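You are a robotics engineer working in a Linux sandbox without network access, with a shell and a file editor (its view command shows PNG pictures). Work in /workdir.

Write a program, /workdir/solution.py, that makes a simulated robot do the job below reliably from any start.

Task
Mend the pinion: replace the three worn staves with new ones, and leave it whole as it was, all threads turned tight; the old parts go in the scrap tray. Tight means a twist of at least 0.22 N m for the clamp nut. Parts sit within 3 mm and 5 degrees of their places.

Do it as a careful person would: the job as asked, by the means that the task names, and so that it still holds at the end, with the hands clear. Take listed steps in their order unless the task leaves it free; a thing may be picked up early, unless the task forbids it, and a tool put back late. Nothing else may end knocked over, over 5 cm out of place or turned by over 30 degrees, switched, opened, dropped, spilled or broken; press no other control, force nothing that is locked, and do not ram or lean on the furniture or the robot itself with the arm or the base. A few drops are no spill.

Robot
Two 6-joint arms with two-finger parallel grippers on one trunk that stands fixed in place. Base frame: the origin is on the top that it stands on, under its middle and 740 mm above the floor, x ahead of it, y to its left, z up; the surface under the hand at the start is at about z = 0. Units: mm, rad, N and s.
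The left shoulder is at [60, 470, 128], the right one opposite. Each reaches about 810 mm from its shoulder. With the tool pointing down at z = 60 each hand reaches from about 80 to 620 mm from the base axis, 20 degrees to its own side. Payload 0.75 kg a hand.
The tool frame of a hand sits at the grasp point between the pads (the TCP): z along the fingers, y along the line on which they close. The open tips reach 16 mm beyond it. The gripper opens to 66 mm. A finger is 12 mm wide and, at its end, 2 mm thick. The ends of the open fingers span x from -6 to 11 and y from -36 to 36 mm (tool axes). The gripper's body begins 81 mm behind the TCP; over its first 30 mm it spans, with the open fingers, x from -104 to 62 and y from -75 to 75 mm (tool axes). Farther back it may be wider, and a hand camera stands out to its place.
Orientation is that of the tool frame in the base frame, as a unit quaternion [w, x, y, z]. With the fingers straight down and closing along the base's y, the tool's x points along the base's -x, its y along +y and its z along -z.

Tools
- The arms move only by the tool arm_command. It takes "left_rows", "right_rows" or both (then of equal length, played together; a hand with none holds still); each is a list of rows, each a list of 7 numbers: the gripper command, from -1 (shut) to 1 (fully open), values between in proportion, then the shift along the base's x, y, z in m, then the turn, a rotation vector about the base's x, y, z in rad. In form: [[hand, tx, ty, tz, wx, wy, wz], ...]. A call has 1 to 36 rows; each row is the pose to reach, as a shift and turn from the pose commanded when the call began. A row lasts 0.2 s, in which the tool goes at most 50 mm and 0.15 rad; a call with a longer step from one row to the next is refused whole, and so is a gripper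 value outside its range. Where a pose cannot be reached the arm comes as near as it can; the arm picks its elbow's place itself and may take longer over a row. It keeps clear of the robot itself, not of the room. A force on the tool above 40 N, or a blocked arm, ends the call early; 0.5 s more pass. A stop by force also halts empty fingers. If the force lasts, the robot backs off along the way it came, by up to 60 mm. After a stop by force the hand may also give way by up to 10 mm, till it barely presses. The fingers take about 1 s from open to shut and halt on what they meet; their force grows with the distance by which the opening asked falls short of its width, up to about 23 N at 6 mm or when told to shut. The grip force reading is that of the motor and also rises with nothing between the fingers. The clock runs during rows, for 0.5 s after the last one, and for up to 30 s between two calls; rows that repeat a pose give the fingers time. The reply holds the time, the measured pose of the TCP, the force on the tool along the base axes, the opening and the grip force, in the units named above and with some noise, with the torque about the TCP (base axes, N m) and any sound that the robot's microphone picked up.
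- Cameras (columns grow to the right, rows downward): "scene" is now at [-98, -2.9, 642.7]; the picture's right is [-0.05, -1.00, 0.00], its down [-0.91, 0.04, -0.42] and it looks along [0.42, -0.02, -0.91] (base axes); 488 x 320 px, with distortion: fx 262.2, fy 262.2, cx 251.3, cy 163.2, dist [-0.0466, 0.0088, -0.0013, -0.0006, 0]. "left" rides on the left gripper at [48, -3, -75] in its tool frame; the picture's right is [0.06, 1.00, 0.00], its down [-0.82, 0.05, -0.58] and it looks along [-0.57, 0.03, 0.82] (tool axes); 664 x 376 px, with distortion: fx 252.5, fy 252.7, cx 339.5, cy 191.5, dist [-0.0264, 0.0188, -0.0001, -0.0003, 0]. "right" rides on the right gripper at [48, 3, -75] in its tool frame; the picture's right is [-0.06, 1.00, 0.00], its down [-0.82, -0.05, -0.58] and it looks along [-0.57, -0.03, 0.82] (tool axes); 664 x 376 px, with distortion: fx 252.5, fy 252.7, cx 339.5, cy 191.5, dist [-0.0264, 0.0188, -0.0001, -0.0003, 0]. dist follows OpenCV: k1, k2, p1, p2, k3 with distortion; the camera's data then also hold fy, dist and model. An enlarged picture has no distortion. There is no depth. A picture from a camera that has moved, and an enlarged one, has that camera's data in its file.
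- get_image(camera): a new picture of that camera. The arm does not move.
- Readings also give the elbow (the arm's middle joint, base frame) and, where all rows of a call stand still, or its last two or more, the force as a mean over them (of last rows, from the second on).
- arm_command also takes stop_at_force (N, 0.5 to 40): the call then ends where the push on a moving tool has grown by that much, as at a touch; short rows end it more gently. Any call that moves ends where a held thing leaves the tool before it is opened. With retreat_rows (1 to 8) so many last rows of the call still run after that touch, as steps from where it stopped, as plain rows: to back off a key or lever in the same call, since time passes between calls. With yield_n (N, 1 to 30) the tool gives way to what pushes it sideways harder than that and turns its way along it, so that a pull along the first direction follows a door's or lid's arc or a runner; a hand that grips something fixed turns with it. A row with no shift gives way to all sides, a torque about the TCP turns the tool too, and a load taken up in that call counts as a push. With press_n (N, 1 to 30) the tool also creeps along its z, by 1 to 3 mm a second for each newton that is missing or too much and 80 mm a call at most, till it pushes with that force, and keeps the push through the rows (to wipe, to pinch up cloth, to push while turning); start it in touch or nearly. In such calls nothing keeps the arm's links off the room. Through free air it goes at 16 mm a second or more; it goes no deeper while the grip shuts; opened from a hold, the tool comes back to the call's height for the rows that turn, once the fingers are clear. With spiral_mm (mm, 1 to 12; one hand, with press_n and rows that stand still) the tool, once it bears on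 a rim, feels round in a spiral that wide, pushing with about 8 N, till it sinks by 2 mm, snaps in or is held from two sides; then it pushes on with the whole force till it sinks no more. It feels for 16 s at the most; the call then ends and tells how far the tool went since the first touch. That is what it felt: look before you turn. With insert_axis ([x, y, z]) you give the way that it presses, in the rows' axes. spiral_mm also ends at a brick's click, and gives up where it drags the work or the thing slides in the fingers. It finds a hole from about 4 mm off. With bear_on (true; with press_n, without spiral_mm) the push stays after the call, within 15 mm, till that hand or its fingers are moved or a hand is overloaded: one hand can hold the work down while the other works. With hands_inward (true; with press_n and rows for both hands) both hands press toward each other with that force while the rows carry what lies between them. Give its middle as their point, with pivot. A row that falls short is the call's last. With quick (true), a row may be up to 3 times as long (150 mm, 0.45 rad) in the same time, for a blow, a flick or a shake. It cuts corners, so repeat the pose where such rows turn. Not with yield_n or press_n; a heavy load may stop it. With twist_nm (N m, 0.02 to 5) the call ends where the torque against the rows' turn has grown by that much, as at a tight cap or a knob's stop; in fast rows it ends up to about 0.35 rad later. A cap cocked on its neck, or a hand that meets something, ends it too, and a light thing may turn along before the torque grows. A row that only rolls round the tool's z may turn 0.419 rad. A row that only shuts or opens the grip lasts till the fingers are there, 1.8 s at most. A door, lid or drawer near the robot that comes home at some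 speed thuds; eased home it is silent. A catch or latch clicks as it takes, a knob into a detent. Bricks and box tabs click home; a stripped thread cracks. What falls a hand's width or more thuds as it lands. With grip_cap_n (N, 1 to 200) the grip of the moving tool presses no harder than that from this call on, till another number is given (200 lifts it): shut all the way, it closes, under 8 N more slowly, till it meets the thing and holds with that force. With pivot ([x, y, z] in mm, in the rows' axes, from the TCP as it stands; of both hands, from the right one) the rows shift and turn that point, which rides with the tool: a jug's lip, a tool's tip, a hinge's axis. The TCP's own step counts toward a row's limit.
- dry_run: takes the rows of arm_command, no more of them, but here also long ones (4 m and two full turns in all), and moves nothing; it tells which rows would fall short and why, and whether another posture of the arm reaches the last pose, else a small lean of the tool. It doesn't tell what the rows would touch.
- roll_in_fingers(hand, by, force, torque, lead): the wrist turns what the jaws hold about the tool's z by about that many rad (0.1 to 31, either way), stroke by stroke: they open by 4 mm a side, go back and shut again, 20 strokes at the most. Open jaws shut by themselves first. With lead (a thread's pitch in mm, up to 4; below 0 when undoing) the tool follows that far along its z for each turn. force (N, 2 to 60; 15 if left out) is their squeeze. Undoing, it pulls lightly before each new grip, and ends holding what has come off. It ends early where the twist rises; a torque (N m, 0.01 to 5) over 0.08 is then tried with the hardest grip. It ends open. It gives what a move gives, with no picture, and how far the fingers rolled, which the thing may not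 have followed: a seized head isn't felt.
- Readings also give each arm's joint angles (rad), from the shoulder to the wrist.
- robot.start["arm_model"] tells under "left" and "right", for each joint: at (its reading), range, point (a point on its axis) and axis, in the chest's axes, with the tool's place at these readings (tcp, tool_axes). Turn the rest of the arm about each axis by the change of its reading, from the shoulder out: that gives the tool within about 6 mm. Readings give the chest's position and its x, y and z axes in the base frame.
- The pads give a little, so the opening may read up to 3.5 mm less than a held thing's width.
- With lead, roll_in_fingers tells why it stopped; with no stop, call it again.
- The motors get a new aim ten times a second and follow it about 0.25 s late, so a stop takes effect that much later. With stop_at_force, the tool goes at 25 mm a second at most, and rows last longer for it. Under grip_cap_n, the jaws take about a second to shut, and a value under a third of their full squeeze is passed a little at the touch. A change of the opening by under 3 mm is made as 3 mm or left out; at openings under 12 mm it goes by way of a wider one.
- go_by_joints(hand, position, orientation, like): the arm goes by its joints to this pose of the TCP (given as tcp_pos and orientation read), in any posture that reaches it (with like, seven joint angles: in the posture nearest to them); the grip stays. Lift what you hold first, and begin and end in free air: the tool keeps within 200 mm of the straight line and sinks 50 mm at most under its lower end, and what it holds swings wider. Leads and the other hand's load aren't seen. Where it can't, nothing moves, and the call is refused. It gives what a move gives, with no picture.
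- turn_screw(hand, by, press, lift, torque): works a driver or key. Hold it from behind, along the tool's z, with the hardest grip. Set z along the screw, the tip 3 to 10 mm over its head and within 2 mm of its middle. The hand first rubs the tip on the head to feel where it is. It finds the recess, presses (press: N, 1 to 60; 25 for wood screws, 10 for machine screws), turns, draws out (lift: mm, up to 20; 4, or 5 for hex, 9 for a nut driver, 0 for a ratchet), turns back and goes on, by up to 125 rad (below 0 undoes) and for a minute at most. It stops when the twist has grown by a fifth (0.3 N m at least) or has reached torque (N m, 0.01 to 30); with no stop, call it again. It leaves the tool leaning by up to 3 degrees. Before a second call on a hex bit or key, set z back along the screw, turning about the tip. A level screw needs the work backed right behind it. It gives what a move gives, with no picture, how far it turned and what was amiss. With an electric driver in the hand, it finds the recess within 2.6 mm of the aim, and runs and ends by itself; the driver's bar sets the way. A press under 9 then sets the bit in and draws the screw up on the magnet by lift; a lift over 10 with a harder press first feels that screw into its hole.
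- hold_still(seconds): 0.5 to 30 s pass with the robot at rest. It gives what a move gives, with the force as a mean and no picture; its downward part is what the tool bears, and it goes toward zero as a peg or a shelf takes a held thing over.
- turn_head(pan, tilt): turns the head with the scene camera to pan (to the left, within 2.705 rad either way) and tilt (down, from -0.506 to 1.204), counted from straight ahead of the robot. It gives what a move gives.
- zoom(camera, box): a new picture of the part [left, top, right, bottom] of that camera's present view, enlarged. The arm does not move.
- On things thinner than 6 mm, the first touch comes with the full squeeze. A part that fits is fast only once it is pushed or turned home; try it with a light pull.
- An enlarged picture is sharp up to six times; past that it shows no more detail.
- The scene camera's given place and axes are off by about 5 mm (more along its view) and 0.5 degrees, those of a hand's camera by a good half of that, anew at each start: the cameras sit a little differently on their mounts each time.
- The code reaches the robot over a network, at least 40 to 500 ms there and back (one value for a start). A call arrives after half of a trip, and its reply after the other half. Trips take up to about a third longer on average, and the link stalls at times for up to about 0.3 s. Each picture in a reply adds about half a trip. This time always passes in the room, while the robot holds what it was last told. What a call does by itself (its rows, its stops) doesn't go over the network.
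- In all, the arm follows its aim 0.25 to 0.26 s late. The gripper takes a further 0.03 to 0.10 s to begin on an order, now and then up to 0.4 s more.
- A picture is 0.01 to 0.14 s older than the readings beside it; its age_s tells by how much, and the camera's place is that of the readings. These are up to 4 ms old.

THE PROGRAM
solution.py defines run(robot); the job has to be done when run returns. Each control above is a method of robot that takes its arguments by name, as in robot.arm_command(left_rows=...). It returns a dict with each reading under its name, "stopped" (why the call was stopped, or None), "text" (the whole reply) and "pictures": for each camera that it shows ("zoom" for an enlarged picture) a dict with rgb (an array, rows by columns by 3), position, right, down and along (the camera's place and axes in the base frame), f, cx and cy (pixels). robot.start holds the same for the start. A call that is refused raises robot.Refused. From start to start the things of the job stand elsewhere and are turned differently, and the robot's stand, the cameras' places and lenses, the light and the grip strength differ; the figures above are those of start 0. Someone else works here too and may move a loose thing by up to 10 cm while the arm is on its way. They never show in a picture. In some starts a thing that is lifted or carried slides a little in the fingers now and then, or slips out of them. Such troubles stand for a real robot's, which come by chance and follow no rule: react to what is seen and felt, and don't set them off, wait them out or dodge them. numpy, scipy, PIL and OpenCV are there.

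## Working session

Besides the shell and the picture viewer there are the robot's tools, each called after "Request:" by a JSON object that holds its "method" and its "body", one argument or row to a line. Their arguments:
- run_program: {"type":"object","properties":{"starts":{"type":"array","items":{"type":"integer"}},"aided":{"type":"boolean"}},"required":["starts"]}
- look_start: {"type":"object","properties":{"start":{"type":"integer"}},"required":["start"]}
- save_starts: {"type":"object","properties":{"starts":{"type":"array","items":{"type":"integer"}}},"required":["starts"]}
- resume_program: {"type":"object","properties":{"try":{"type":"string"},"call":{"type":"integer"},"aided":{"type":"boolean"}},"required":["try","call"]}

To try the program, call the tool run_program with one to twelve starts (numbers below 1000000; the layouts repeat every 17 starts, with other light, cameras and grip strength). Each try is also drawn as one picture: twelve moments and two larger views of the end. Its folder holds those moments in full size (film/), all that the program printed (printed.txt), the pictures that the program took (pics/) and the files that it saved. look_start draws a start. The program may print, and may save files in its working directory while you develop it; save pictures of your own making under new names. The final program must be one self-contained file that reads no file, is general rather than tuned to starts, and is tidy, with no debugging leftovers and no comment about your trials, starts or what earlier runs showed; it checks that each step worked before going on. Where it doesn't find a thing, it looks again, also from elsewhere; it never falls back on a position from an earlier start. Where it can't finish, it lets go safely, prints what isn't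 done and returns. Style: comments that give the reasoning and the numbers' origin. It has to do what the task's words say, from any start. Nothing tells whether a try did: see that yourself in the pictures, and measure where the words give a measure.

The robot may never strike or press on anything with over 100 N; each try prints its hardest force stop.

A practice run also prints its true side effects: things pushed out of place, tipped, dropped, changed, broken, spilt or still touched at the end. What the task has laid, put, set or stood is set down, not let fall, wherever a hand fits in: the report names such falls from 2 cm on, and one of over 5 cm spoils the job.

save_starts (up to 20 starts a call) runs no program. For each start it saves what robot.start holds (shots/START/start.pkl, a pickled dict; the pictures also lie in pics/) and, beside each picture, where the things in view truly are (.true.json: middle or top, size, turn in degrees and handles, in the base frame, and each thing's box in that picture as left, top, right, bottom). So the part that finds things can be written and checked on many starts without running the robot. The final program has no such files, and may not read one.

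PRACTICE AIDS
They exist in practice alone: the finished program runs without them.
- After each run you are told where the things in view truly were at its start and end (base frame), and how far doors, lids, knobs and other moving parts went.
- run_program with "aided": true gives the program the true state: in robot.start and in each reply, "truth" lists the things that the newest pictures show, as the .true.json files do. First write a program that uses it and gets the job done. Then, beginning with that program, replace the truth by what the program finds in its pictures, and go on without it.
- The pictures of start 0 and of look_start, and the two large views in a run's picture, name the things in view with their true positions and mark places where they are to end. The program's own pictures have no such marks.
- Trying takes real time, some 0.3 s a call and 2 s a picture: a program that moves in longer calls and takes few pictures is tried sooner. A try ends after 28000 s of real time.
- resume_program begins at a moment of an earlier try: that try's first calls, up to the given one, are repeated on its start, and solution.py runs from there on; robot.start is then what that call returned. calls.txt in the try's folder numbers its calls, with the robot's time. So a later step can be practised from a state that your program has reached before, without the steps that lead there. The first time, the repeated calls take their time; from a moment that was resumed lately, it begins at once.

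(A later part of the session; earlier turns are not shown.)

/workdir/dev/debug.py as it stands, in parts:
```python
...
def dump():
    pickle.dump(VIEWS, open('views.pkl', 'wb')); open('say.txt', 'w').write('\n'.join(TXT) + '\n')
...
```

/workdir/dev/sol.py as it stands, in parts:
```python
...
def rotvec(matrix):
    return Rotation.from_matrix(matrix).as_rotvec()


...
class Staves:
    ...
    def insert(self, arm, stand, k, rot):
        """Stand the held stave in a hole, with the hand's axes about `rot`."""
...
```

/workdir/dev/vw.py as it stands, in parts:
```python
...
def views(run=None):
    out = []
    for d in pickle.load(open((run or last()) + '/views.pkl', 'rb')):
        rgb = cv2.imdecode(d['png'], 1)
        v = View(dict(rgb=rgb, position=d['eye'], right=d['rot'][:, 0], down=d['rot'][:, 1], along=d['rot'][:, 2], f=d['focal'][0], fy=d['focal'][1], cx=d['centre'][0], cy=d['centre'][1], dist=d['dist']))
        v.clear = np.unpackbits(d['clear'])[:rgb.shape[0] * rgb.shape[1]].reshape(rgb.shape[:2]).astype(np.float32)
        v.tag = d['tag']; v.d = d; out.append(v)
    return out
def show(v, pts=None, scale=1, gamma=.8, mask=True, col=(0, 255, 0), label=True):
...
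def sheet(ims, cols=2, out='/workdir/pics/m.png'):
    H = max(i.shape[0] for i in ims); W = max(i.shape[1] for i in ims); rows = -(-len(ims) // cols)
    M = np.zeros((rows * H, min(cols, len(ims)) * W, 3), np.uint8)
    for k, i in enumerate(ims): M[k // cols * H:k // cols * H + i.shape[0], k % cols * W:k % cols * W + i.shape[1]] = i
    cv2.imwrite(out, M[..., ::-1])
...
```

```bash
cd /workdir && cat dev/src/60_staves.py dev/src/70_job.py
```

```text
# ---------------------------------------------------------------------------------------------------------------
# The staves

STAVE_HOLD = 79.0                       # the pads' height above its lower tip; any lower and they meet its neighbours
STAVE_WIDTH, STAVE_OPENING = 18.4, 26.0             # the opening as read with a stave, and that to get round one
HOVER = 25.0                            # a stave is lined up this far above its seat
STANDING = [3, 3, 2, 0.01, 0.01, 0.001]             # the doubt about a stave that stands in a hole,
FALLEN = [4, 4, 5, 0.15, 0.15, 0.15]                # and about one that has left the fingers
STEEPEST = -1.15                        # a stave gripped with more lean than this can't be stood in the rack


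def stave_grip(foot, axes, side, lean):
    """The hand's pose on a stave that has this lower tip and these axes; `side` and `lean` count in the stave's."""
    return with_point_at(foot + STAVE_HOLD * axes[:, 2], axes @ hand_axes(side, lean), PADS)


def lean_on(axis):
    """The hand's lean on a stave whose axis points that way in the tool frame."""
    return np.arctan2(-axis[0], -axis[2])


def hide_posts(view, posts, pos, rot):
    for foot, radius, low, high in posts:
        view.hide(pos + np.vstack([arc_edge(at_height(foot, z), radius + 1, ANY, 12)[:, 0]
                                   for z in (low, high)]) @ rot.T, 2)


class Stand:
    """Something with holes for staves. `filled` holds the numbers of those that are taken.

    In its own frame, `feet` are the places of the staves' lower tips, `edges` is its outline, `posts` are what else
    on it hides things, and `body` are points on its surface.
    """

    def __init__(self, name, feet, edges, posts, body):
        self.name, self.feet, self.edges, self.posts, self.body = name, feet, edges, posts, body
        self.filled = set(range(len(feet)))
        self.pos, self.rot = None, LEVEL

    def empty(self):
        return [] if self.pos is None else sorted(set(range(len(self.feet))) - self.filled)

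    def foot(self, k, fit=None):
        return (fit or self).pos + (fit or self).rot @ self.feet[k]

    def staves(self, without=None):
        return [post for k in self.filled - {without} for post in stave_posts(self.feet[k])]

    def points(self, without=None):
        if self.pos is None:
            return np.zeros((0, 3))
        return self.pos + np.vstack([self.body] + [post_points([post]) for post in self.staves(without)]) @ self.rot.T

    def shape(self, eye):
        edges = np.vstack([self.edges] + [stave_edges(foot, eye) if k in self.filled else
                                          arc_edge(foot + TENON_L * Z, HOLE_R - 0.1, -RED, 40)
                                          for k, foot in enumerate(self.feet)])
        return edges, in_shadow_of(self.posts + self.staves(), edges, eye)

    def see(self, view):
        fit = Fit(view, self.shape, self.pos, self.rot, [3, 3, 3, 0.01, 0.01, 0.02], 4)
        if fit.share < SEEN:
            raise Mishap(f'the {self.name} does not look as it should')
        return fit


def open_pinion(pos, rot):
    """The lower disc on its plate, with the square arbor, its taper and the stud."""
    body = np.vstack([post_points([(ORIGIN, 5.0, 150.0, STUD_Z), (ORIGIN, DISC_R + 1, 0.0, SEAT_Z)]),
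                      box((-11, 0, 11), (-11, 0, 11), range(143, 40, -8)), box((-8.5, 0, 8.5), (-8.5, 0, 8.5), [150])])
    stand = Stand('opened pinion', [hole_place(k) + FOOT_Z * Z for k in range(8)],
                  arc_edge(SEAT_Z * Z, DISC_R, RED, 160), [(ORIGIN, 14.0, 0.0, 150.0), (ORIGIN, 5.0, 0.0, STUD_Z)], body)
    stand.pos, stand.rot = pos, rot
    return stand


def stave_rack():
    edges = oblong_edges(RACK_BAR, RACK_TOP_Z, ANY)
    return Stand('rack', [slot * RACK_PITCH * X + (RACK_TOP_Z - TENON_L) * Z for slot in (-1, 0, 1)], edges, [],
                 edges[:, 0])


class Staves:
    """Carries the worn staves from the opened pinion to the tray, and new ones from the rack to the pinion."""

    def __init__(self, bench):
        self.bench = bench
        self.cage, self.rack = open_pinion(bench.centre, bench.axes), stave_rack()
        self.tray, self.sound, self.scrapped = None, None, 0        # its place and yaw; the holes with good staves
        self.carrier = None     # while a stave is under way, the arm that holds it or held it last

    def find_worn(self):
        """The worn staves are the three greyest, by red over blue on their tops, which no shadow changes."""
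        centre = self.bench.centre
        arm = self.bench.nearest(centre)
        for side in self.bench.facing(arm, centre) + np.array([0, 1.0, -1.0]):
            view = self.bench.look_down(arm, centre + DISC_Z * Z, side, 190, 1.5)
            fit, warmth = self.cage.see(view), []
            for k in range(8):
                colours = view.colours(arc_edge(self.cage.foot(k, fit) + (STAVE_L - TENON_L) * Z, 8, ANY, 24)[:, 0])
                warmth.append(np.median(np.log(colours[:, 0] / colours[:, 2])) if len(colours) > 8 else np.nan)
            if np.isfinite(warmth).all() and np.argmax(np.diff(np.sort(warmth))) == 2:
                self.sound = set(np.argsort(warmth)[3:].tolist())
                return
        raise Trouble('three worn staves could not be told from the others')

    # Gripping

    def best_grip(self, arm, grips, points):
        """Of the (cost, pose) for a stave the best: with room for the hand, in reach and cheap. None if none will do."""
        room = Room(HAND + finger_bodies(STAVE_OPENING) + finger_bodies(2 * STAVE_R),
                    np.vstack([points, post_points(self.bench.standing(arm))]))
        best, most = None, -np.inf
        for cost, (pos, rot) in sorted(grips, key=lambda grip: grip[0]):
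            if 2.5 - cost < most:       # more room than 2.5 mm is worth nothing
                break
            worth = min(room.at(pos, rot), 2.5) - cost
            if worth > max(most, -0.5 - cost) and arm.reaches(pos, rot):
                joints = arm.solve(pos + (HOVER + 10) * Z, rot, spare=0.1)
                # With its elbow bent under 0.8 rad the arm sets the hand less surely.
                if joints is not None and (worth := worth - 6 * max(0.0, 0.8 - joints[2])) > most:
                    best, most = (pos, rot), worth
        return best

    def grip_in_cage(self, arm, k, leans=np.arange(-10, 7) * 0.05):
        """The fingers close along the ring, give or take 25 degrees, with the camera outside it."""
        foot = self.cage.foot(k)
        return self.best_grip(arm, [(abs(skew) + 2.5 * abs(lean),
                                     stave_grip(foot, LEVEL, bearing(foot - self.cage.pos) + skew, lean))
                                    for skew in np.arange(-4, 5) * 0.1 for lean in leans], self.cage.points(k))

    def grip_in_rack(self, arm, k, lean, changes=(0.0,)):
        """From any side, with that lean or at a cost with another."""
        foot = self.rack.foot(k)
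        return self.best_grip(arm, [(0.5 * abs(skew) + 20 * abs(change),
                                     stave_grip(foot, LEVEL, self.bench.facing(arm, foot) + skew, lean + change))
                                    for skew in np.arange(-12, 13) * 0.25 for change in changes],
                              np.vstack([self.rack.points(k), self.cage.points()]))

    def take(self, arm, grip, foot, axes=LEVEL, doubt=STANDING):
        """Grip the stave that is at about that pose, and lift it clear."""
        if grip is None:
            raise Mishap(f'the {arm.side} hand finds no room at a stave')
        pos, rot = grip
        up = unit(Z - rot[2, 1] * rot[:, 1])        # the fingers must come in along their own faces
        arm.opening = STAVE_OPENING
        self.bench.use(arm).travel(pos + 35 * up, rot, CLEAR_Z)
        fit = locate(arm.look(foot + 70 * axes[:, 2], 2), stave_shape, foot, axes, doubt, 8)
        if fit.share < SEEN:
            raise Mishap('the stave was not seen')
        pos = pos + fit.pos - foot + (fit.rot - axes)[:, 2] * STAVE_HOLD
        arm.place(pos + 32 * up, rot, point=PADS)
        arm.lower(pos, rot)
        arm.seize(fit.pos, fit.rot, STAVE_WIDTH)
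        self.carrier = arm

    def draw(self, arm, stand, k, grip):
        """Take a stave out of its hole."""
        self.take(arm, grip, stand.foot(k))
        stand.filled.discard(k)
        arm.lift(HOVER, 3)

    @staticmethod
    def see_held(arm, view):
        """Find how the stave lies in the hand, and mask it in the view."""
        arm.see_held(view, stave_shape)
        hide_posts(view, stave_posts(ORIGIN), *arm.in_base(*arm.held))

    # Putting down

    def insert(self, arm, stand, k, rot):
        """Stand the held stave in a hole, with the hand's axes about `rot`."""
        arm.travel(*arm.holding_at(stand.foot(k) + (HOVER + 10) * Z, rot), CARRY_Z)     # 10 in case it has slid
        view, lean = arm.look(stand.foot(k) + 60 * Z, 1.7), lean_on(arm.held[1][:, 2])
        self.see_held(arm, view)
        if abs(lean_on(arm.held[1][:, 2]) - lean) > 0.1:
            raise Mishap('the stave has swivelled in the fingers, which calls for another approach')
        foot = stand.foot(k, stand.see(view))
        arm.place(*arm.holding_at(foot + (TENON_L + 7) * Z, rot), 0.7, arm.held[0], 6)
        for height in (3, -4):
            arm.glide(*arm.holding_at(foot + height * Z, rot), 2.5)
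            if arm.lag()[2] > 3.5 - min(height, 0):
                arm.jiggle()
            if arm.lag()[2] > 4.5 - min(height, 0):
                raise Mishap(f'the stave does not go into its hole in the {stand.name}')
        arm.ease()
        arm.fingers(STAVE_OPENING)
        arm.lift(35, 5)
        fit = locate(arm.look(foot + 70 * Z, 2), stave_shape, foot, LEVEL, [3, 3, 4, 0.05, 0.05, 0.001], 6)
        if fit.share < SEEN or np.linalg.norm(fit.pos - foot) > 4.5:
            raise Mishap(f'the stave does not stand in its hole in the {stand.name}')
        stand.filled.add(k)
        self.carrier = None

    def laying(self, arm, middle, side):
        """The poses that lay the held stave down along `side`, or None if the hand has no room for them.

        With the stave's tip on the floor the hand sinks in an arc about that, and the stave swivels between the pads
        until its middle is 10 mm from lying.
        """
        length, lean = np.linalg.norm(arm.held[0] - PADS), lean_on(arm.held[1][:, 2])
        tip, tilt = middle - heading(side) * 46 + 3 * Z, np.clip(-lean, 0.4, 1.45)
        poses = [with_point_at(tip + length * (np.cos(a) * Z + np.sin(a) * heading(side)), hand_axes(side, b), PADS)
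                 for a, b in np.linspace((tilt, lean + tilt), (max(tilt, 1.22), 0.15), 5)]
        room = Room(HAND, post_points(self.bench.standing(arm) + [(self.cage.pos, 85.0, 0.0, 170.0)]))
        return poses if all(arm.reaches(*pose) and room.at(*pose) > 10 for pose in poses) else None

    @staticmethod
    def lay(arm, poses):
        pos, rot = poses[0]
        arm.travel(pos + 45 * Z, rot, 200)
        for pose in poses:
            arm.glide(*pose, 5)
        arm.fingers(32)
        arm.lift(50)

    # A stave that has left the fingers

    def see_fallen(self, place):
        return None

    def find_fallen(self):
        """The middle and the axis of the stave that is under way; None if it is nowhere to be seen."""
        taken = [(self.tray[0], 75)] if self.tray else []
        for place in self.bench.likely_places(self.carrier.left_at, self.bench.changes, block(88, 18, 14), 65, 10, taken):
            if found := self.see_fallen(place):
                return found
        return None

    def grip_fallen(self, arm, middle, axis, lean):
        """Near either end, with as little slant and as near to that lean as the things about it allow."""
        grips = []
        for up in (axis, -axis):
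            for side in bearing(up) + np.arange(24) * np.pi / 12:
                for own in np.arange(-15, 4) * 0.1:
                    pos, rot = stave_grip(middle - STAVE_L / 2 * up, upright(up).T, side, own)
                    slant, housing = np.arccos(-rot[2, 2]), pos[2] + np.min(HAND[0] @ rot[2])
                    # Close to the bench both fingertips must be level, and the housing above what else lies there.
                    if slant < 0.75 and up[2] > -0.3 and housing > 38 and (pos[2] > 25 or abs(rot[2, 1]) < 0.1):
                        grips.append((slant + 2 * abs(own - lean), (pos, rot)))
        return self.best_grip(arm, grips, np.vstack([self.cage.points(), self.rack.points()]))

    def pick_up(self, arm, lean, middle, axis):
        """Take up a fallen stave, with this arm if it can. One that has dropped into a hole is left there."""
        for stand in (self.cage, self.rack):
            for k in stand.empty():
                if abs(axis[2]) > 0.99 and np.linalg.norm(middle - stand.foot(k) - STAVE_L / 2 * Z) < 6:
                    stand.filled.add(k)
                    self.carrier = None
                    return
        for helper in sorted(self.bench.arms, key=lambda other: other is not arm):
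            if grip := self.grip_fallen(helper, middle, axis, lean):
                up = axis * np.sign((grip[0] - middle) @ axis)
                self.take(helper, grip, middle - STAVE_L / 2 * up, upright(up).T, FALLEN)
                helper.lift(HOVER, 3)
                return
        raise Trouble('neither hand can get at a stave that has fallen')

    def hand_to(self, arm):
        """If the wrong hand has the stave, or has it too steeply, lay it on the bench for this arm to take anew."""
        if self.carrier is arm and lean_on(arm.held[1][:, 2]) > STEEPEST:
            return
        for spot in self.bench.free_spots(55):
            side = self.bench.facing(arm, spot)
            if arm.reaches(spot + 40 * Z + 30 * heading(side), hand_axes(side, 0.55)):
                if poses := self.laying(self.carrier, spot, side) or self.laying(self.carrier, spot, side + np.pi):
                    self.lay(self.bench.use(self.carrier), poses)
                    raise Mishap('the stave had to be laid down')
        raise Trouble('there is no place to pass a stave from hand to hand')

    # Out

    def see_tray(self, arm):
        """Check that the tray is where it was, and find its exact place."""
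        place, yaw = self.tray
        side = self.bench.facing(arm, place)        # from this far, all four sides of it show beyond the fingers
        view = self.bench.look_down(arm, place + TRAY_RIM_Z * Z - 45 * heading(side), side, 380, height=CARRY_Z)
        if arm.held:
            self.see_held(arm, view)
        fit = locate(view, tray_shape, place, turn(yaw * Z), [4, 4, 2, 0.01, 0.01, 0.1], 15, np.radians([-5, 0, 5]))
        if fit.share < 0.75:            # two of its four sides can be met by chance
            self.tray = None
            raise Mishap('the tray is not where it was')
        self.tray = fit.pos, yaw_of(fit.rot)

    def into_tray(self, arm):
        """The poses for laying the held stave in the next of three lanes, which all run one way if they can."""
        (place, yaw), ways = self.tray, []
        # The wrist leans toward the robot rather than toward whatever stands behind the tray.
        for quarter in sorted(range(4), key=lambda i: np.cos(yaw + i * np.pi / 2) + 0.6 * (i % 2)):
            across = 45 * heading(yaw) if quarter % 2 else 31 * heading(yaw + np.pi / 2)
            ways.append([self.laying(arm, place + lane * across + TRAY_FLOOR_Z * Z, yaw + quarter * np.pi / 2)
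                         for lane in (-1, 1, 0)])
        lanes = min(ways, key=lambda lanes: lanes.count(None))
        if lanes.count(None) == 3:
            raise Trouble('the hand finds no room over the tray')
        return lanes[self.scrapped] or next(poses for poses in lanes if poses)

    def scrap(self):
        """Bring one more worn stave into the tray."""
        self.tray = self.tray or self.bench.find_oblong('tray', TRAY, 28)
        arm = self.bench.nearest(self.tray[0])
        if self.carrier and not self.carrier.held:
            if found := self.find_fallen():
                self.pick_up(arm, 0.0, *found)
            elif gap(self.carrier.left_at, self.tray[0]) < 170:     # let go by the tray and nowhere outside it
                self.carrier, self.scrapped = None, self.scrapped + 1
                return
            else:
                raise Trouble('a worn stave has slipped from the fingers and was not found')
        if not self.carrier:
            k = min(self.cage.filled - self.sound)
            self.draw(arm, self.cage, k, self.grip_in_cage(arm, k))
        self.hand_to(arm)
        self.see_tray(arm)
        self.lay(arm, self.into_tray(arm))
        self.see_tray(arm)              # held to the last and let go inside it, the stave can be nowhere else
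        self.carrier, self.scrapped = None, self.scrapped + 1

    # In

    def find_rack(self):
        """Its yaw is kept near the last one, so that its holes keep their numbers."""
        self.rack.pos, yaw = self.bench.find_oblong('rack', RACK, 10)
        self.rack.rot = turn(wrap(yaw - yaw_of(self.rack.rot), np.pi) * Z) @ self.rack.rot

    def see_rack(self, arm):
        rack = self.rack
        side = self.bench.facing(arm, rack.pos)
        side += wrap(yaw_of(rack.rot) + np.pi / 2 - side, np.pi)        # its length across the picture
        view = self.bench.look_down(arm, rack.pos + 50 * Z - 20 * heading(side), side, 260, 1.5,
                                    CARRY_Z if arm.held else CLEAR_Z)
        if arm.held:
            self.see_held(arm, view)
        fit = locate(view, rack.shape, rack.pos, rack.rot, [3, 3, 3, 0.01, 0.01, 0.1], 20, np.radians([-5, 0, 5]))
        if fit.share < 0.68:            # shifted by one hole, over half of it would still fit
            rack.pos = None
            raise Mishap('the rack is not where it was')
        rack.pos, rack.rot = fit.pos, fit.rot

    def renew(self, count):
        """Bring the number of staves in the pinion up to `count`."""
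        if self.rack.pos is None:
            self.find_rack()
        arm, k = self.bench.nearest(self.rack.pos), min(self.cage.empty())
        if not (grip := self.grip_in_cage(arm, k)):
            raise Trouble(f'the {arm.side} hand finds no room at a hole')
        lean = lean_on(grip[1][2])
        if self.carrier and not self.carrier.held:
            if not (found := self.find_fallen()):
                raise Trouble('a new stave has slipped from the fingers and was not found')
            self.pick_up(arm, lean, *found)
            if len(self.cage.filled) == count:
                return
        if not self.carrier:
            self.see_rack(arm)
            slot = min(self.rack.filled)
            self.draw(arm, self.rack, slot, self.grip_in_rack(arm, slot, lean, np.arange(-4, 5) * 0.05))
        self.hand_to(arm)
        lean = lean_on(arm.held[1][:, 2])
        if grip := self.grip_in_cage(arm, k, lean + np.array([-0.04, 0, 0.04])):
            self.insert(arm, self.cage, k, grip[1])
            return
        self.see_rack(arm)
        for slot in self.rack.empty():
            if grip := self.grip_in_rack(arm, slot, lean):
                self.insert(arm, self.rack, slot, grip[1])
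                raise Mishap('the stave had to be stood in the rack for a better grip')
        raise Trouble('a new stave is held so that it can be stood nowhere')


# ---------------------------------------------------------------------------------------------------------------
# The job

def come_clear(arm):
    """After a mishap: keep what is still held, else open the fingers, and rise out of the work."""
    arm.wait(1.0)                       # time for the fingers to shut, and for what has fallen to come to rest
    if not arm.held or arm.empty():
        arm.fingers(min(max(arm.width + 8, STAVE_OPENING), WIDEST))
    pos, rot = arm.target()
    arm.glide(*arm.within_reach(pos + 30 * Z, rot), 5)


def attempt(bench, step, *details):
    """Do a step. Each begins from what it finds, so that it can be begun again after a mishap."""
    for left in reversed(range(8)):
        try:
            return step(*details)
        except (Mishap, bench.robot.Refused):
            if not left:
                raise
            if bench.out:
                come_clear(bench.out)


def mend(bench):
    """Does the job, and before each step yields what is undone if that step fails."""
    yield 'nothing is done'
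    bench.survey()
    clamp, staves = Clamp(bench), Staves(bench)
    yield 'the nut is not off'
    attempt(bench, clamp.nut_off)
    yield 'the top disc is not off'
    attempt(bench, clamp.disc_off)
    yield 'the worn staves are not all in the tray'
    attempt(bench, staves.find_worn)
    for _ in range(3):
        attempt(bench, staves.scrap)
    yield 'the new staves are not all in'
    for count in (6, 7, 8):
        attempt(bench, staves.renew, count)
    yield 'the top disc is not back'
    attempt(bench, clamp.disc_on)
    yield 'the nut is not back on'
    attempt(bench, clamp.nut_on)
    yield 'the nut is not tight'
    attempt(bench, clamp.tighten)


def run(robot):
    bench, undone = Bench(robot), None
    try:
        for undone in mend(bench):
            pass
        bench.use(None)
        print('The pinion is mended.')
    except (Trouble, robot.Refused) as trouble:
        print(f'Not finished: {undone}, nor what comes after it ({trouble}).')
```

```bash
cd /workdir && cat dev/debug.py dev/build.py dev/y1.py dev/y7.py dev/slips.py dev/vw.py dev/ed.py
```

```text
# ---- development only ----
import pickle, traceback, base64
np.set_printoptions(linewidth=220, suppress=True, precision=2)
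PNG = True; TXT = []; VIEWS = []; CLOCK = [0, 0]
def say(*a): TXT.append(f'[{CLOCK[0]} {CLOCK[1]:.0f}s] ' + ' '.join(f'{x:.2f}' if isinstance(x, (float, np.floating)) else str(x) for x in a))
def keep(tag, view, **extra):
    ok, png = cv2.imencode('.png', view.rgb.astype(np.uint8)) if PNG else cv2.imencode('.jpg', view.rgb.astype(np.uint8), [1, 93])
    VIEWS.append(dict(tag=tag, call=CLOCK[0], png=png, eye=view.eye, rot=view.rot, focal=view.focal, centre=view.centre, dist=view.dist,
                      clear=np.packbits(view.clear > .5), **extra))
def dump():
    pickle.dump(VIEWS, open('views.pkl', 'wb')); open('say.txt', 'w').write('\n'.join(TXT) + '\n')
class Spy:
    def __init__(s, robot): s._r = robot; s.start = robot.start; s.Refused = robot.Refused; s.truth = robot.start.get('truth')
    def __getattr__(s, name):
        if name.startswith('_'): raise AttributeError(name)
        def call(**k):
            r = getattr(s._r, name)(**k); CLOCK[0] += 1; CLOCK[1] = r.get('clock', CLOCK[1])
            if 'truth' in r: s.truth = r['truth']
            if r.get('stopped'): say('STOPPED', name, r['stopped'])
            odd = [l for l in r['text'].split('\n') if not any(l.startswith(p) for p in ('clock', 'left_', 'right_', 'chest', 'head', 'left joints', 'right joints', 'taken')) and 'it has an f' not in l]
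            if odd: say('TEXT', name, odd)
            return r
        return call
def truth(robot, name): return [t for t in robot.truth if t['name'] == name]
def tell(tag, a):
    p, R = a.target()
    say(tag, a.side[0], 'pos', a.pos, 'defl', a.pos - p, np.degrees(rotvec(a.rot @ R.T)), 'w', a.width, 'f', np.array(a.reply[a.side + '_force']), 't', a.torque, 'j7', a.joints[5])
def scene_zoom(robot, point, zoom=5, tag='scene'):
    v = View(robot.get_image(camera='scene')['pictures']['scene']) if not hasattr(scene_zoom, 'v') else scene_zoom.v
    scene_zoom.v = v
    z = View(robot.zoom(camera='scene', box=v.box(point, zoom))['pictures']['zoom']); keep(tag, z); return z
def state_save(name, obj):
    class P(pickle.Pickler):
        def persistent_id(s, o): return 'robot' if isinstance(o, Spy) else ('cls:' + o.__name__ if isinstance(o, type) and globals().get(o.__name__) is o and o.__module__ == View.__module__ else None)
        def reducer_override(s, o):
            if type(o).__module__ == View.__module__ and not isinstance(o, (type, Spy)) and hasattr(o, '__dict__') and not callable(o):
                return (object.__new__, (type(o),), o.__dict__)
            return NotImplemented
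    P(open(f'state_{name}_{CLOCK[0]}.pkl', 'wb')).dump(obj); say('CHECKPOINT', name)
def state_load(robot, path):
    class U(pickle.Unpickler):
        def persistent_load(s, i): return robot if i == 'robot' else globals()[i[4:]]
    import io, zlib
    return U(io.BytesIO(zlib.decompress(base64.b64decode(STATE)))).load()

import sys as _sys, time as _time
def _caller(d=2):
    f = _sys._getframe(d)
    while f.f_code.co_name.startswith(('<', '_')) and f.f_back: f = f.f_back
    return f.f_code.co_name + '<' + f.f_back.f_code.co_name
def _report(view, shape, fit, pos, rot, who):
    say('FIT', who, fit.pos, 'moved', fit.pos - pos, np.degrees(rotvec(fit.rot @ rot.T)), f'share {fit.share:.2f} n {fit.count}')
    if VIEWS and VIEWS[-1].get('id') == id(view.rgb) and VIEWS[-1]['call'] == CLOCK[0] and np.allclose(VIEWS[-1]['eye'], view.eye):
        VIEWS[-1]['pts'] = np.vstack([VIEWS[-1]['pts'], posed(view, shape, fit.pos, fit.rot)[:, 0]])
    else: keep(who.split('<')[0], view, pts=posed(view, shape, fit.pos, fit.rot)[:, 0], id=id(view.rgb), prior=(pos, rot), fit=(fit.pos, fit.rot))
_locate = locate; _inside = [0]
def locate(view, shape, pos, rot, *a, **k):
    _inside[0] += 1
    try: fit = _locate(view, shape, pos, rot, *a, **k)
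    finally: _inside[0] -= 1
    _report(view, shape, fit, pos, rot, _caller()); return fit
_fit = Fit.__init__
def _init(self, view, shape, pos, rot, *a, **k):
    _fit(self, view, shape, pos, rot, *a, **k)
    if not _inside[0]: _report(view, shape, self, pos, rot, _caller())
Fit.__init__ = _init
def _trace(cls, name, after):
    f = getattr(cls, name)
    def _g(self, *a, **k):
        c0 = CLOCK[0]; r = f(self, *a, **k); after(self, a, k, r, CLOCK[0] - c0, _caller()); return r
    _g.__name__ = name
    setattr(cls, name, _g)
def _arm(name):
    def _after(a, args, k, r, n, who):
        if who.split('<')[0] in ('lift', 'lower', 'place', 'touch', 'twist', 'travel', 'ease'): return
        say(f'  {a.side[0]}.{name}', *[x for x in args[:1] if np.ndim(x) == 0], f'({n})', who.split('<')[0], 'pos', a.pos.round(1), 'lag', a.lag().round(1), 'w', a.width, f'tz {a.torque[2]:.2f}', '' if r is None else r)
    _trace(Arm, name, _after)
for _n in ('place', 'lift', 'lower', 'glide', 'roll', 'twist', 'touch', 'fingers', 'jiggle', 'travel', 'ease', 'creep'): _arm(_n)
_trace(Arm, 'calibrate', lambda a, args, k, r, n, who: say('CAL', a.side, r, np.degrees(a.zeros), a.shift, a.eye))
_trace(Staves, 'best_grip', lambda s, args, k, r, n, who: say('GRIP', who.split('<')[0], args[0].side, *(['None'] if r is None else [r[0], 'side', np.degrees(yaw_of(r[1])), 'lean', np.degrees(lean_on(r[1][2]))])))
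_trace(Bench, 'free_spot', lambda s, args, k, r, n, who: say('SPOT', r))
_trace(Bench, 'find_oblong', lambda s, args, k, r, n, who: say('OBLONG', args[0], r[0], np.degrees(r[1])))

_mishap = Trouble.__init__
def _tinit(self, *a): Exception.__init__(self, *a); say('!!', type(self).__name__, *a, _caller())
Trouble.__init__ = _tinit
_attempt = attempt
def attempt(bench, step, *d):
    say('==', step.__name__, *d, f'real {_time.time() - _T0:.0f}')
    OBJ[type(step.__self__).__name__] = step.__self__
    if CHECK and not (bench.out and bench.out.held): state_save(step.__name__ + ''.join(map(str, d)), (bench, OBJ.get('Clamp'), OBJ.get('Staves')))
    return _attempt(bench, step, *d)
_T0 = _time.time(); OBJ = {}; CHECK = True
_trace(Arm, 'see_held', lambda a, args, k, r, n, who: say('HELD', a.held[0], np.degrees(rotvec(upright(-a.held[1][:, 2])))))
#_trace(Arm, 'seize', lambda a, args, k, r, n, who: say('SEIZED', a.held[0], np.degrees(rotvec(upright(-a.held[1][:, 2])))))

_over = Bench.overviews
def _overviews(self):
    for v in _over(self):
        keep('overview', v); yield v
Bench.overviews = _overviews
"""build.py [experiment.py [state.pkl]] -> solution.py"""
import sys, glob, base64, zlib
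src = ''.join(open(f).read() for f in sorted(glob.glob('/workdir/dev/src/*.py')))
open('/workdir/dev/sol.py', 'w').write(src)
if len(sys.argv) > 1:
    src += open('/workdir/dev/debug.py').read()
    if len(sys.argv) > 2:
        src += f'\nSTATE = {base64.b64encode(zlib.compress(open(sys.argv[2], "rb").read()))!r}\nCLOCK[0] = {int(sys.argv[2][:-4].split("_")[-1])}\n'
    else: src += '\nSTATE = None\n'
    src += open(sys.argv[1]).read()
    src += '''
_run = run
def run(robot):
    try: main(Spy(robot))
    except Exception: say(traceback.format_exc()); print(traceback.format_exc()[-200:])
    finally: dump()
'''
compile(src, 'solution.py', 'exec')
open('/workdir/solution.py', 'w').write(src)
def main(robot):
    _run(robot)

RNG = None; SLIPS = [0]
def emulate_slip(arm):
    SLIPS[0] += 1
    arm.opening = arm.width + 6; arm.play([arm.aim] * 4)
    arm.opening = 0; arm.play([arm.aim] * 7)
    raise Mishap('emulated slip did not empty the hand')
def slips_on(robot, chance=0.6, most=5, heights=(14, 20, 30), sides=(0, 5, 6, 7, 8, 20), who=('draw',)):
    global RNG
    RNG = np.random.default_rng(int(abs(robot.start['left_tcp_pos'][0] * robot.start['right_tcp_pos'][1]) * 100))
    _lift = Arm.lift; last = [False]
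    def lift(self, by, step=10.0):
        if self.held and _sys._getframe(1).f_code.co_name in who and by > 15:
            if SLIPS[0] < most and not last[0] and RNG.random() < chance:
                last[0] = True
                h, s = RNG.choice(heights), RNG.choice(sides)
                _lift(self, h, step)
                p, r = self.target(); self.glide(p + s * heading(RNG.uniform(0, 6.3)), r, 4)
                say('!! SLIP', h, s); emulate_slip(self)
            last[0] = False
        return _lift(self, by, step)
    Arm.lift = lift
def see_fallen(self, place):
    b = self.bench; robot = b.robot
    arm = b.nearest(place); arm.opening = WIDEST
    floor = SEAT_Z if gap(place, self.cage.pos) < DISC_R else 0
    vs = []; seen = {}
    for side in (0, 1.3, -1.3):
        v = b.look_down(arm, at_height(place, floor + 30), b.facing(arm, place) + side, 260, lean=0.3)
        vs.append(v)
        for t in robot.truth:
            if t['name'] in ('pale stave', 'worn stave'): seen[tuple(t['centre'])] = t
        keep('fallen', v, truth=robot.truth, place=place, cage=(self.cage.pos, self.cage.rot, set(self.cage.filled)), rack=(self.rack.pos, self.rack.rot, set(self.rack.filled)), tray=self.tray, side=arm.side)
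    off = b.centre - np.array([round((b.centre[0] - 145) / 50) * 50 + 145, round((b.centre[1] - 40) / 50) * 50 + 40, 0])
    known = [s.foot(k) + 48 * Z for s in (self.cage, self.rack) if s.pos is not None for k in s.filled]
    for t in seen.values():
        c = np.array(t['centre']) + off
        if gap(c, place) < 80 and all(np.linalg.norm(c - k) > 9 for k in known) and gap(c, self.tray[0]) > 80 and (self.rack.pos is not None or t['name'] == 'worn stave'):
            tilt = np.radians(t['tilt'])
            fit = max((locate(v, middle_shape, c, turn(tilt * Y), [3, 3, 2, .03, .03, .1], 6, np.arange(48) * np.pi / 24 if tilt > .05 else (0.,)) for v in vs), key=lambda f: f.count)
            say('FALLEN', t['name'], c, t['tilt'], fit.pos, fit.rot[:, 2]); VIEWS[-1]['lost'] = (c, fit.rot[:, 2])
            return fit.pos, fit.rot[:, 2]
    say('FALLEN none at', place)
Staves.see_fallen = see_fallen
def main(robot):
    slips_on(robot)
    b = Bench(robot)
    for what in mend(b):
        if 'top disc is not back' in what: break
    b.use(None)

RNG = None; SLIPS = [0]
def emulate_slip(arm):
    SLIPS[0] += 1
    arm.opening = arm.width + 6; arm.play([arm.aim] * 4)
    arm.opening = 0; arm.play([arm.aim] * 7)
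    raise Mishap('emulated slip did not empty the hand')
def slips_on(robot, chance=0.6, most=5, heights=(14, 20, 30), sides=(0, 5, 6, 7, 8, 20), who=('draw',)):
    global RNG
    RNG = np.random.default_rng(int(abs(robot.start['left_tcp_pos'][0] * robot.start['right_tcp_pos'][1]) * 100))
    _lift = Arm.lift; last = [False]
    def lift(self, by, step=10.0):
        if self.held and _sys._getframe(1).f_code.co_name in who and by > 15:
            if SLIPS[0] < most and not last[0] and RNG.random() < chance:
                last[0] = True
                h, s = RNG.choice(heights), RNG.choice(sides)
                _lift(self, h, step)
                p, r = self.target(); self.glide(p + s * heading(RNG.uniform(0, 6.3)), r, 4)
                say('!! SLIP', h, s); emulate_slip(self)
            last[0] = False
        return _lift(self, by, step)
    Arm.lift = lift
import sys, glob, pickle
sys.path.insert(0, '/workdir/dev')
from sol import *
np.set_printoptions(linewidth=200, suppress=True, precision=2)
def last(k=-1): return sorted(glob.glob('/workdir/runs/*'))[k]
def views(run=None):
    out = []
    for d in pickle.load(open((run or last()) + '/views.pkl', 'rb')):
        rgb = cv2.imdecode(d['png'], 1)
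        v = View(dict(rgb=rgb, position=d['eye'], right=d['rot'][:, 0], down=d['rot'][:, 1], along=d['rot'][:, 2], f=d['focal'][0], fy=d['focal'][1], cx=d['centre'][0], cy=d['centre'][1], dist=d['dist']))
        v.clear = np.unpackbits(d['clear'])[:rgb.shape[0] * rgb.shape[1]].reshape(rgb.shape[:2]).astype(np.float32)
        v.tag = d['tag']; v.d = d; out.append(v)
    return out
def show(v, pts=None, scale=1, gamma=.8, mask=True, col=(0, 255, 0), label=True):
    im = (255 * (v.rgb / 255) ** gamma).astype(np.uint8)
    if mask:
        e = cv2.morphologyEx((v.clear > .5).astype(np.uint8), cv2.MORPH_GRADIENT, np.ones((2, 2))) > 0; im[e] = (0, 160, 255)
    im = cv2.resize(im, None, fx=scale, fy=scale, interpolation=cv2.INTER_CUBIC if scale > 1 else cv2.INTER_AREA)
    if pts is not None:
        if pts.ndim == 3: pts = pts[:, 0]
        for u in v.pixels(pts):
            if np.all(np.abs(u) < 5000): cv2.circle(im, tuple(int(((x + .5) * scale - .5) * 16) for x in u), 12, col, -1, cv2.LINE_AA, 4)
    if label and hasattr(v, 'tag'): cv2.putText(im, f"{v.tag} {v.d['call']}", (4, 14), 0, .5, (255, 255, 255), 1, cv2.LINE_AA)
    return im
def sheet(ims, cols=2, out='/workdir/pics/m.png'):
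    H = max(i.shape[0] for i in ims); W = max(i.shape[1] for i in ims); rows = -(-len(ims) // cols)
    M = np.zeros((rows * H, min(cols, len(ims)) * W, 3), np.uint8)
    for k, i in enumerate(ims): M[k // cols * H:k // cols * H + i.shape[0], k % cols * W:k % cols * W + i.shape[1]] = i
    cv2.imwrite(out, M[..., ::-1])
def load_state(path):
    import sol
    class U(pickle.Unpickler):
        def persistent_load(s, i): return None if i == 'robot' else getattr(sol, i[4:])
    return U(open(path, 'rb')).load()
if __name__ == '__main__':
    # vw.py run cols scale tagprefix...
    run = last() if sys.argv[1] == '-' else sys.argv[1]
    V = [v for v in views(run) if len(sys.argv) < 5 or any(v.tag.startswith(t) or str(v.d['call']) == t for t in sys.argv[4:])]
    sheet([show(v, v.d.get('pts'), float(sys.argv[3])) for v in V], int(sys.argv[2])); print([(v.tag, v.d['call']) for v in V])
def sub(f, a, b):
    p = f if f.startswith('dev/') else 'dev/src/' + f
    s = open('/workdir/' + p).read(); assert s.count(a) == 1, (f, s.count(a), a); open('/workdir/' + p, 'w').write(s.replace(a, b))
def cut(f, a, b, new):
    p = '/workdir/dev/src/' + f; s = open(p).read(); i = s.index(a); j = s.index(b, i) if b else len(s); open(p, 'w').write(s[:i] + new + s[j:])
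```

```bash
cd /workdir && grep -n "== renew 8" -A60 runs/030_start9/say.txt | cut -c1-220 | head -90; python3 dev/vw.py runs/030_start9 2 1.2 285 286 287 288 289 290 291 292 293
```

```text
259:[278 690s] == renew 8 real 506
260-[278 690s] CHECKPOINT renew8
261-[278 690s] GRIP grip_in_cage left [332.05 -37.91 114.15] side -44.72 lean -11.46
262-[279 695s]   l.travel (1) look_down pos [194.9 242.3 235.4] lag [ 0.3 -0.2  0.3] w 26.60 tz 0.00 
263-[280 695s] FIT see_rack<renew [206.91 236.93  -0.02] moved [ 0.56 -0.49  0.12] [-0.13 -0.18  0.03] share 0.92 n 276
264-[280 695s] GRIP grip_in_rack left [235.72 291.46  92.27] side 173.94 lean -11.46
265-[281 699s]   l.travel (1) take pos [236.6 292.  127.7] lag [0.9 0.5 0.4] w 26.60 tz -0.10 
266-[282 699s] FIT take<draw [230.18 291.96   6.53] moved [-0.54 -0.03  0.41] [-0.    0.13 -0.  ] share 0.80 n 90
267-[283 702s]   l.place (1) take pos [234.9 291.9 124.6] lag [0. 0. 0.] w 26.60 tz 0.03 
268-[284 704s]   l.lower (1) take pos [235.9 291.   92.9] lag [ 0.5 -0.4  0.3] w 26.60 tz -0.09 
269-[285 706s]   l.fingers 0 (1) seize pos [235.7 290.7  93.1] lag [ 0.4 -0.7  0.4] w 18.30 tz 0.06 
270-[286 709s] GRIP grip_in_cage left [332.07 -37.93 114.16] side -44.72 lean -11.31
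271-[288 722s]   l.travel (2) insert pos [331.7 -37.5 147.4] lag [-0.   0.2 -2.2] w 18.30 tz 0.00 
272-[289 722s] FIT see_held<_g [ 6.71  0.4  -3.32] moved [  3.21   0.4  -11.32] [ -0.27 -13.53   0.78] share 0.83 n 75
273-[289 722s] HELD [-26.25   0.42  68.92] [ 0.08 24.84  0.  ]
274-[289 722s] !! Mishap the stave has swivelled in the fingers, which calls for another approach insert<renew
275-[291 726s]   l.glide (1) come_clear pos [331.9 -38.1 173.4] lag [ 0.2 -0.5 -6.2] w 18.30 tz -0.02 
276-[291 726s] GRIP grip_in_cage left [332.05 -37.91 114.15] side -44.72 lean -11.46
277-[291 726s] GRIP grip_in_cage left [331.14 -37.01 113.05] side -44.72 lean -22.55
278-[292 730s]   l.travel (1) insert pos [331.  -36.6 135.5] lag [-1.2  1.  -1.1] w 18.30 tz 0.02 
279-[293 730s] FIT see_held<_g [ 0.35 -0.01 14.27] moved [-3.15 -0.01  6.27] [-0.84  0.52 -0.39] share 0.71 n 67
280-[293 730s] HELD [-28.84   1.5   75.44] [ 1.03 24.32  0.  ]
281-[293 730s] FIT see<insert [299.59  -5.2   -0.62] moved [-0.5   1.06 -0.62] [-0.02  0.01 -0.  ] share 0.70 n 21
282-[295 734s]   l.place (2) insert pos [332.  -37.3 125.5] lag [ 0.1 -0.2  0.2] w 18.30 tz -0.02 
283-[296 737s]   l.glide (1) insert pos [333.2 -40.2 120.6] lag [ 1.4 -3.2  9.6] w 18.30 tz -0.07 
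284-[297 741s]   l.jiggle (1) insert pos [332.4 -38.1 112. ] lag [ 0.6 -1.2  1. ] w 18.30 tz -0.04 
285-[298 743s]   l.glide (1) insert pos [333.6 -39.9 111.1] lag [ 1.8 -2.9  7.1] w 18.30 tz -0.01 
286-[299 745s]   l.ease (1) insert pos [332.3 -38.  112.2] lag [ 0.5 -1.   2. ] w 18.30 tz -0.01 
287-[300 746s]   l.fingers 26.00 (1) insert pos [331.8 -37.9 112. ] lag [0.2 0.8 0.7] w 26.20 tz -0.01 
288-[302 749s] FIT insert<renew [335.5  -35.92  31.51] moved [0.38 4.46 4.12] [-0.87 -1.28  0.  ] share 0.26 n 29
289-[302 749s] !! Mishap the stave does not stand in its hole in the opened pinion insert<renew
290-[304 752s]   l.fingers 34.20 (1) come_clear pos [331.8 -38.6 145.3] lag [ 0.2  0.  -1. ] w 34.40 tz 0.01 
291-[305 755s]   l.glide (1) come_clear pos [332.  -39.3 174.6] lag [ 0.5 -0.7 -1.7] w 34.40 tz 0.03 
292-[305 755s] GRIP grip_in_cage left [332.05 -37.91 114.15] side -44.72 lean -11.46
293-[307 765s]   l.travel (2) use pos [290.2 400.6 321.4] lag [0.2 0.6 1.4] w 34.40 tz 0.01 
294-[308 770s]   r.travel (1) look_down pos [256.4 -78.6 232.1] lag [-0.   0.3  0.9] w 66.00 tz 0.05 
295-[310 775s]   r.travel (1) look_down pos [ 349.7 -128.2  231.2] lag [-0.8  0.  -0. ] w 66.00 tz 0.02 
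296-[312 782s]   r.travel (1) look_down pos [267.5   0.9 237.7] lag [-1.3 -1.2  2.7] w 66.00 tz -0.01 
297-[313 782s] FIT see_fallen<find_fallen [334.22 -39.62  73.84] moved [-0.87  0.64 -0.16] [ -0.3    0.15 134.84] share 0.81 n 86
298-[313 782s] FIT see_fallen<find_fallen [335.03 -41.01  73.12] moved [-0.06 -0.74 -0.88] [  0.85  -0.42 135.5 ] share 0.81 n 86
299-[313 782s] FIT see_fallen<find_fallen [343.6  -33.84  74.58] moved [8.51 6.43 0.58] [ -0.94   0.18 150.38] share 0.70 n 78
300-[313 782s] FALLEN pale stave [335.09 -40.26  74.  ] 39 [334.22 -39.62  73.84] [-0.45  0.45  0.77]
301-[313 782s] GRIP grip_fallen left None
302-[313 782s] GRIP grip_fallen right None
303-[313 782s] !! Trouble neither hand can get at a stave that has fallen pick_up<renew
304-[313 782s] Traceback (most recent call last):
305-  File "solution.py", line 1955, in run
306-    try: main(Spy(robot))
307-         ~~~~^^^^^^^^^^^^
308-  File "solution.py", line 1949, in main
309-    for what in mend(b):
310-                ~~~~^^^
311-  File "solution.py", line 1779, in mend
312-    attempt(bench, staves.renew, count)
313-    ~~~~~~~^^^^^^^^^^^^^^^^^^^^^^^^^^^^
314-  File "solution.py", line 1890, in attempt
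315-    return _attempt(bench, step, *d)
316-  File "solution.py", line 1756, in attempt
317-    return step(*details)
318-  File "solution.py", line 1720, in renew
319-    self.pick_up(arm, lean, *found)
[('see_held', 289), ('see_held', 293), ('see', 293)]
```

View /workdir/pics/m.png

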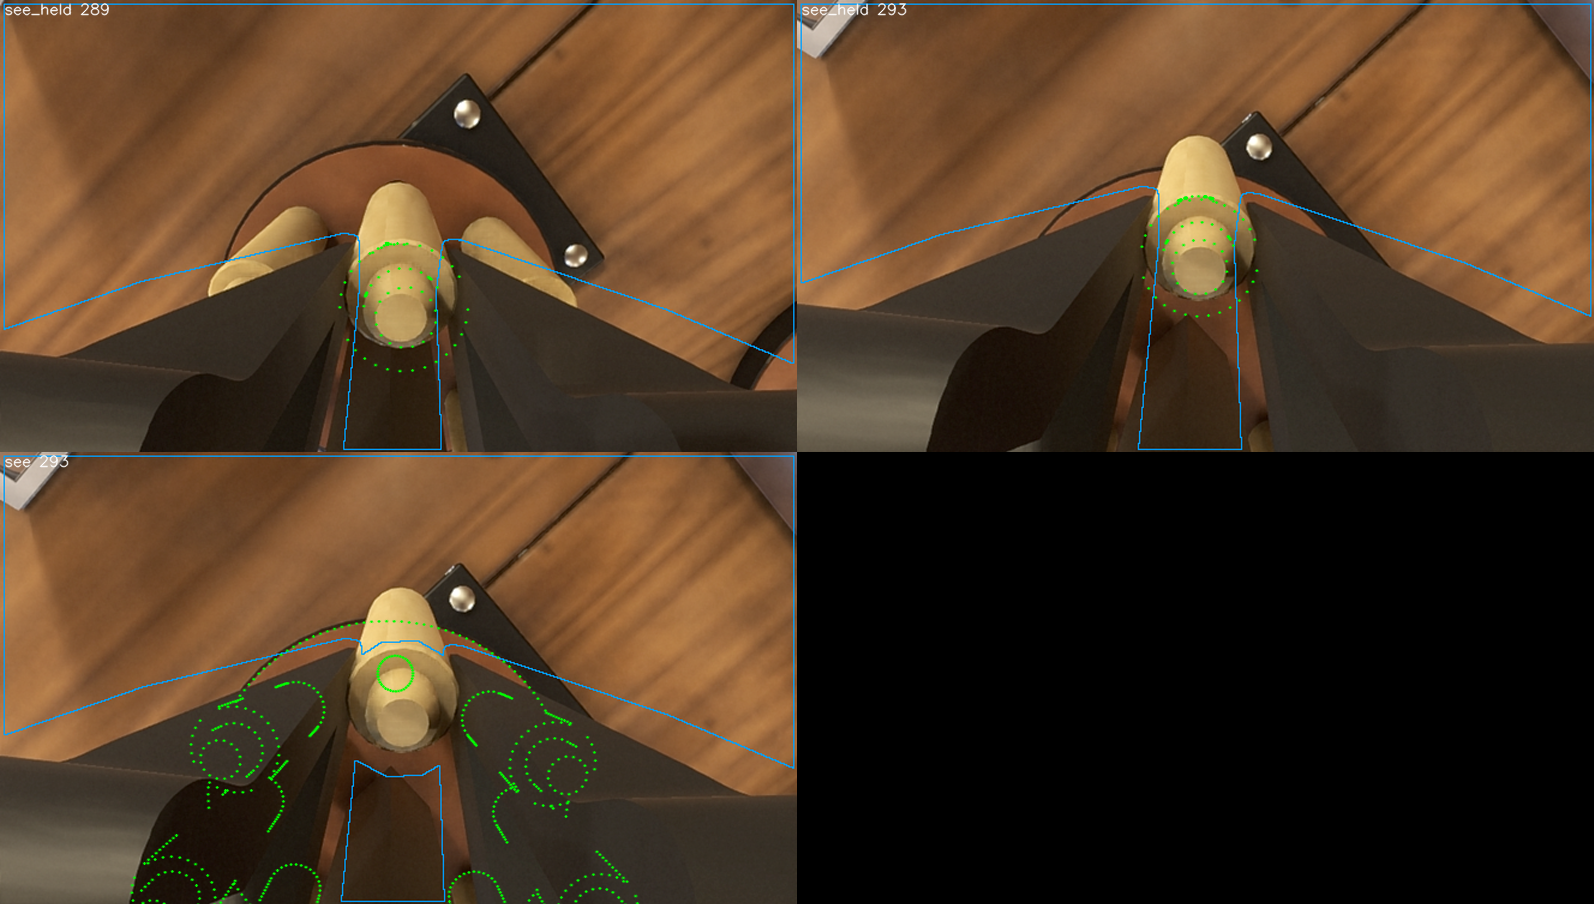

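```bash
cd /workdir && ls runs | tr '\n' ' '; echo; grep -h "FIT see_held" runs/02[6-9]*/say.txt runs/03*/say.txt | sed 's/.*moved//' | awk '{gsub(/[\[\]]/," "); print}' | awk '{ if (($1*$1+$3*$3)>9 || $5*$5>9) print }' | head -80; grep -h "FIT see_held" runs/02[6-9]*/say.txt runs/03*/say.txt | wc -l
```

```text
002_start1 003_start0 004_start0 005_start0 005_start1 005_start11 006_start0 007_start0 008_start0 010_start0 011_start0 012_start0 013_start0 014_start0 015_start0 016_start0 017_start0 018_start0 019_start0 020_start0 021_start0 021_start1 021_start2 021_start3 022_start0 022_start1 022_start2 023_start0 023_start1 023_start2 023_start3 023_start4 023_start5 023_start6 023_start7 024_start0 024_start1 024_start2 024_start3 024_start4 025_start0 025_start1 025_start3 026_start1 026_start3 027_start10 027_start12 027_start13 027_start14 027_start15 027_start16 027_start4 027_start5 027_start6 027_start7 027_start8 027_start9 028_start0 029_start0 029_start1 029_start14 029_start16 029_start2 029_start4 029_start7 029_start9 030_start0 030_start1 030_start13 030_start14 030_start16 030_start2 030_start8 030_start9 
  -0.22 -0.15  3.97   -0.08  0.08  0.01  share 0.86 n 65
  0.56 0.3  4.95   -0.09 -0.77  0.06  share 0.75 n 204
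  -1.2   0.17  2.84   0.08 0.65 0.01  share 0.81 n 61
  -2.49  0.12  3.9    -0.6  -8.4   0.08  share 0.81 n 74
    5.87   0.02 -10.67    -0.61 -11.5   -0.13  share 0.68 n 55
  -4.36  0.34  7.28   -0.34 -7.6  -0.16  share 0.69 n 66
  -2.95 -0.06  2.38   -0.89  1.57 -0.08  share 0.88 n 67
  -0.19  0.34 12.55   -0.06 -0.15 -0.59  share 0.72 n 141
  -5.41 -0.36  8.93     1.17 -11.75   0.38  share 0.73 n 72
  -0.01  0.07  4.39   -0.25 -0.97 -0.19  share 0.75 n 206
  -4.01  0.56  5.73     0.55 -10.62   0.17  share 0.73 n 69
  0.05 0.77 5.03    0.31 -0.24 -0.03  share 0.96 n 74
  0.65 0.02 6.78   0.21 0.15 1.39  share 0.69 n 128
   0.77 -1.08 -4.37    2.36 -9.37 -1.33  share 0.75 n 68
   0.39 -1.32 14.92   -0.57 -0.04  0.04  share 0.89 n 56
  -3.32  0.1   5.15    0.03  2.58 -0.    share 0.91 n 68
   4.36  0.2  19.12    0.19 -0.68 -0.03  share 0.91 n 77
   2.09  0.97 10.08   -0.13 -1.28  0.02  share 0.95 n 84
  0.   0.21 7.88   -0.83  0.17  0.01  share 0.86 n 68
   0.13  0.51 10.73    0.24  0.04 -0.01  share 0.88 n 74
  2.18 0.06 9.66    0.67  0.24 -0.21  share 0.93 n 80
  -3.53  0.63  8.46    0.97 -6.86 -0.43  share 0.75 n 71
  0.71 0.97 5.9    0.31 0.18 0.01  share 0.84 n 69
  1.34 0.17 9.61   -1.41  0.16  0.01  share 0.88 n 73
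  -0.67  0.2   9.69   -0.21  1.11 -0.03  share 0.90 n 74
  -0.34 -0.54  3.7    -0.32  0.13 -0.    share 0.88 n 66
   0.85  0.52 17.83   -0.03  0.04 -0.    share 0.91 n 70
    3.21   0.4  -11.32    -0.27 -13.53   0.78  share 0.83 n 75
  -3.15 -0.01  6.27   -0.84  0.52 -0.39  share 0.71 n 67
160
```

```bash
cd /workdir && cat > dev/t10.py <<'EOF'
import sys; sys.path.insert(0,'/workdir/dev')
from vw import *
H = []
for run in sorted(glob.glob('/workdir/runs/02[6-9]*') + glob.glob('/workdir/runs/03*')):
    try: V = views(run)
    except Exception as e: continue
    for v in V:
        if v.tag == 'see_held':
            v.run = run[-11:]; H.append(v)
pickle.dump([(v.run, v.d) for v in H], open('/tmp/held.pkl', 'wb'))
odd = [v for v in H if np.linalg.norm(rotvec(v.d['fit'][1] @ v.d['prior'][1].T)) > 0.1]
print(len(H), [(v.run, v.d['call'], len(v.d['pts'])) for v in odd])
sheet([show(v, v.d['pts'], 1.0)[60:, 130:540] for v in odd], 4)
EOF
python3 dev/t10.py
```

```text
160 [('027_start12', 202, 102), ('027_start13', 164, 108), ('027_start14', 171, 104), ('/027_start4', 172, 104), ('/027_start8', 176, 104), ('030_start13', 167, 104), ('/030_start8', 175, 104), ('/030_start9', 289, 104)]
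```

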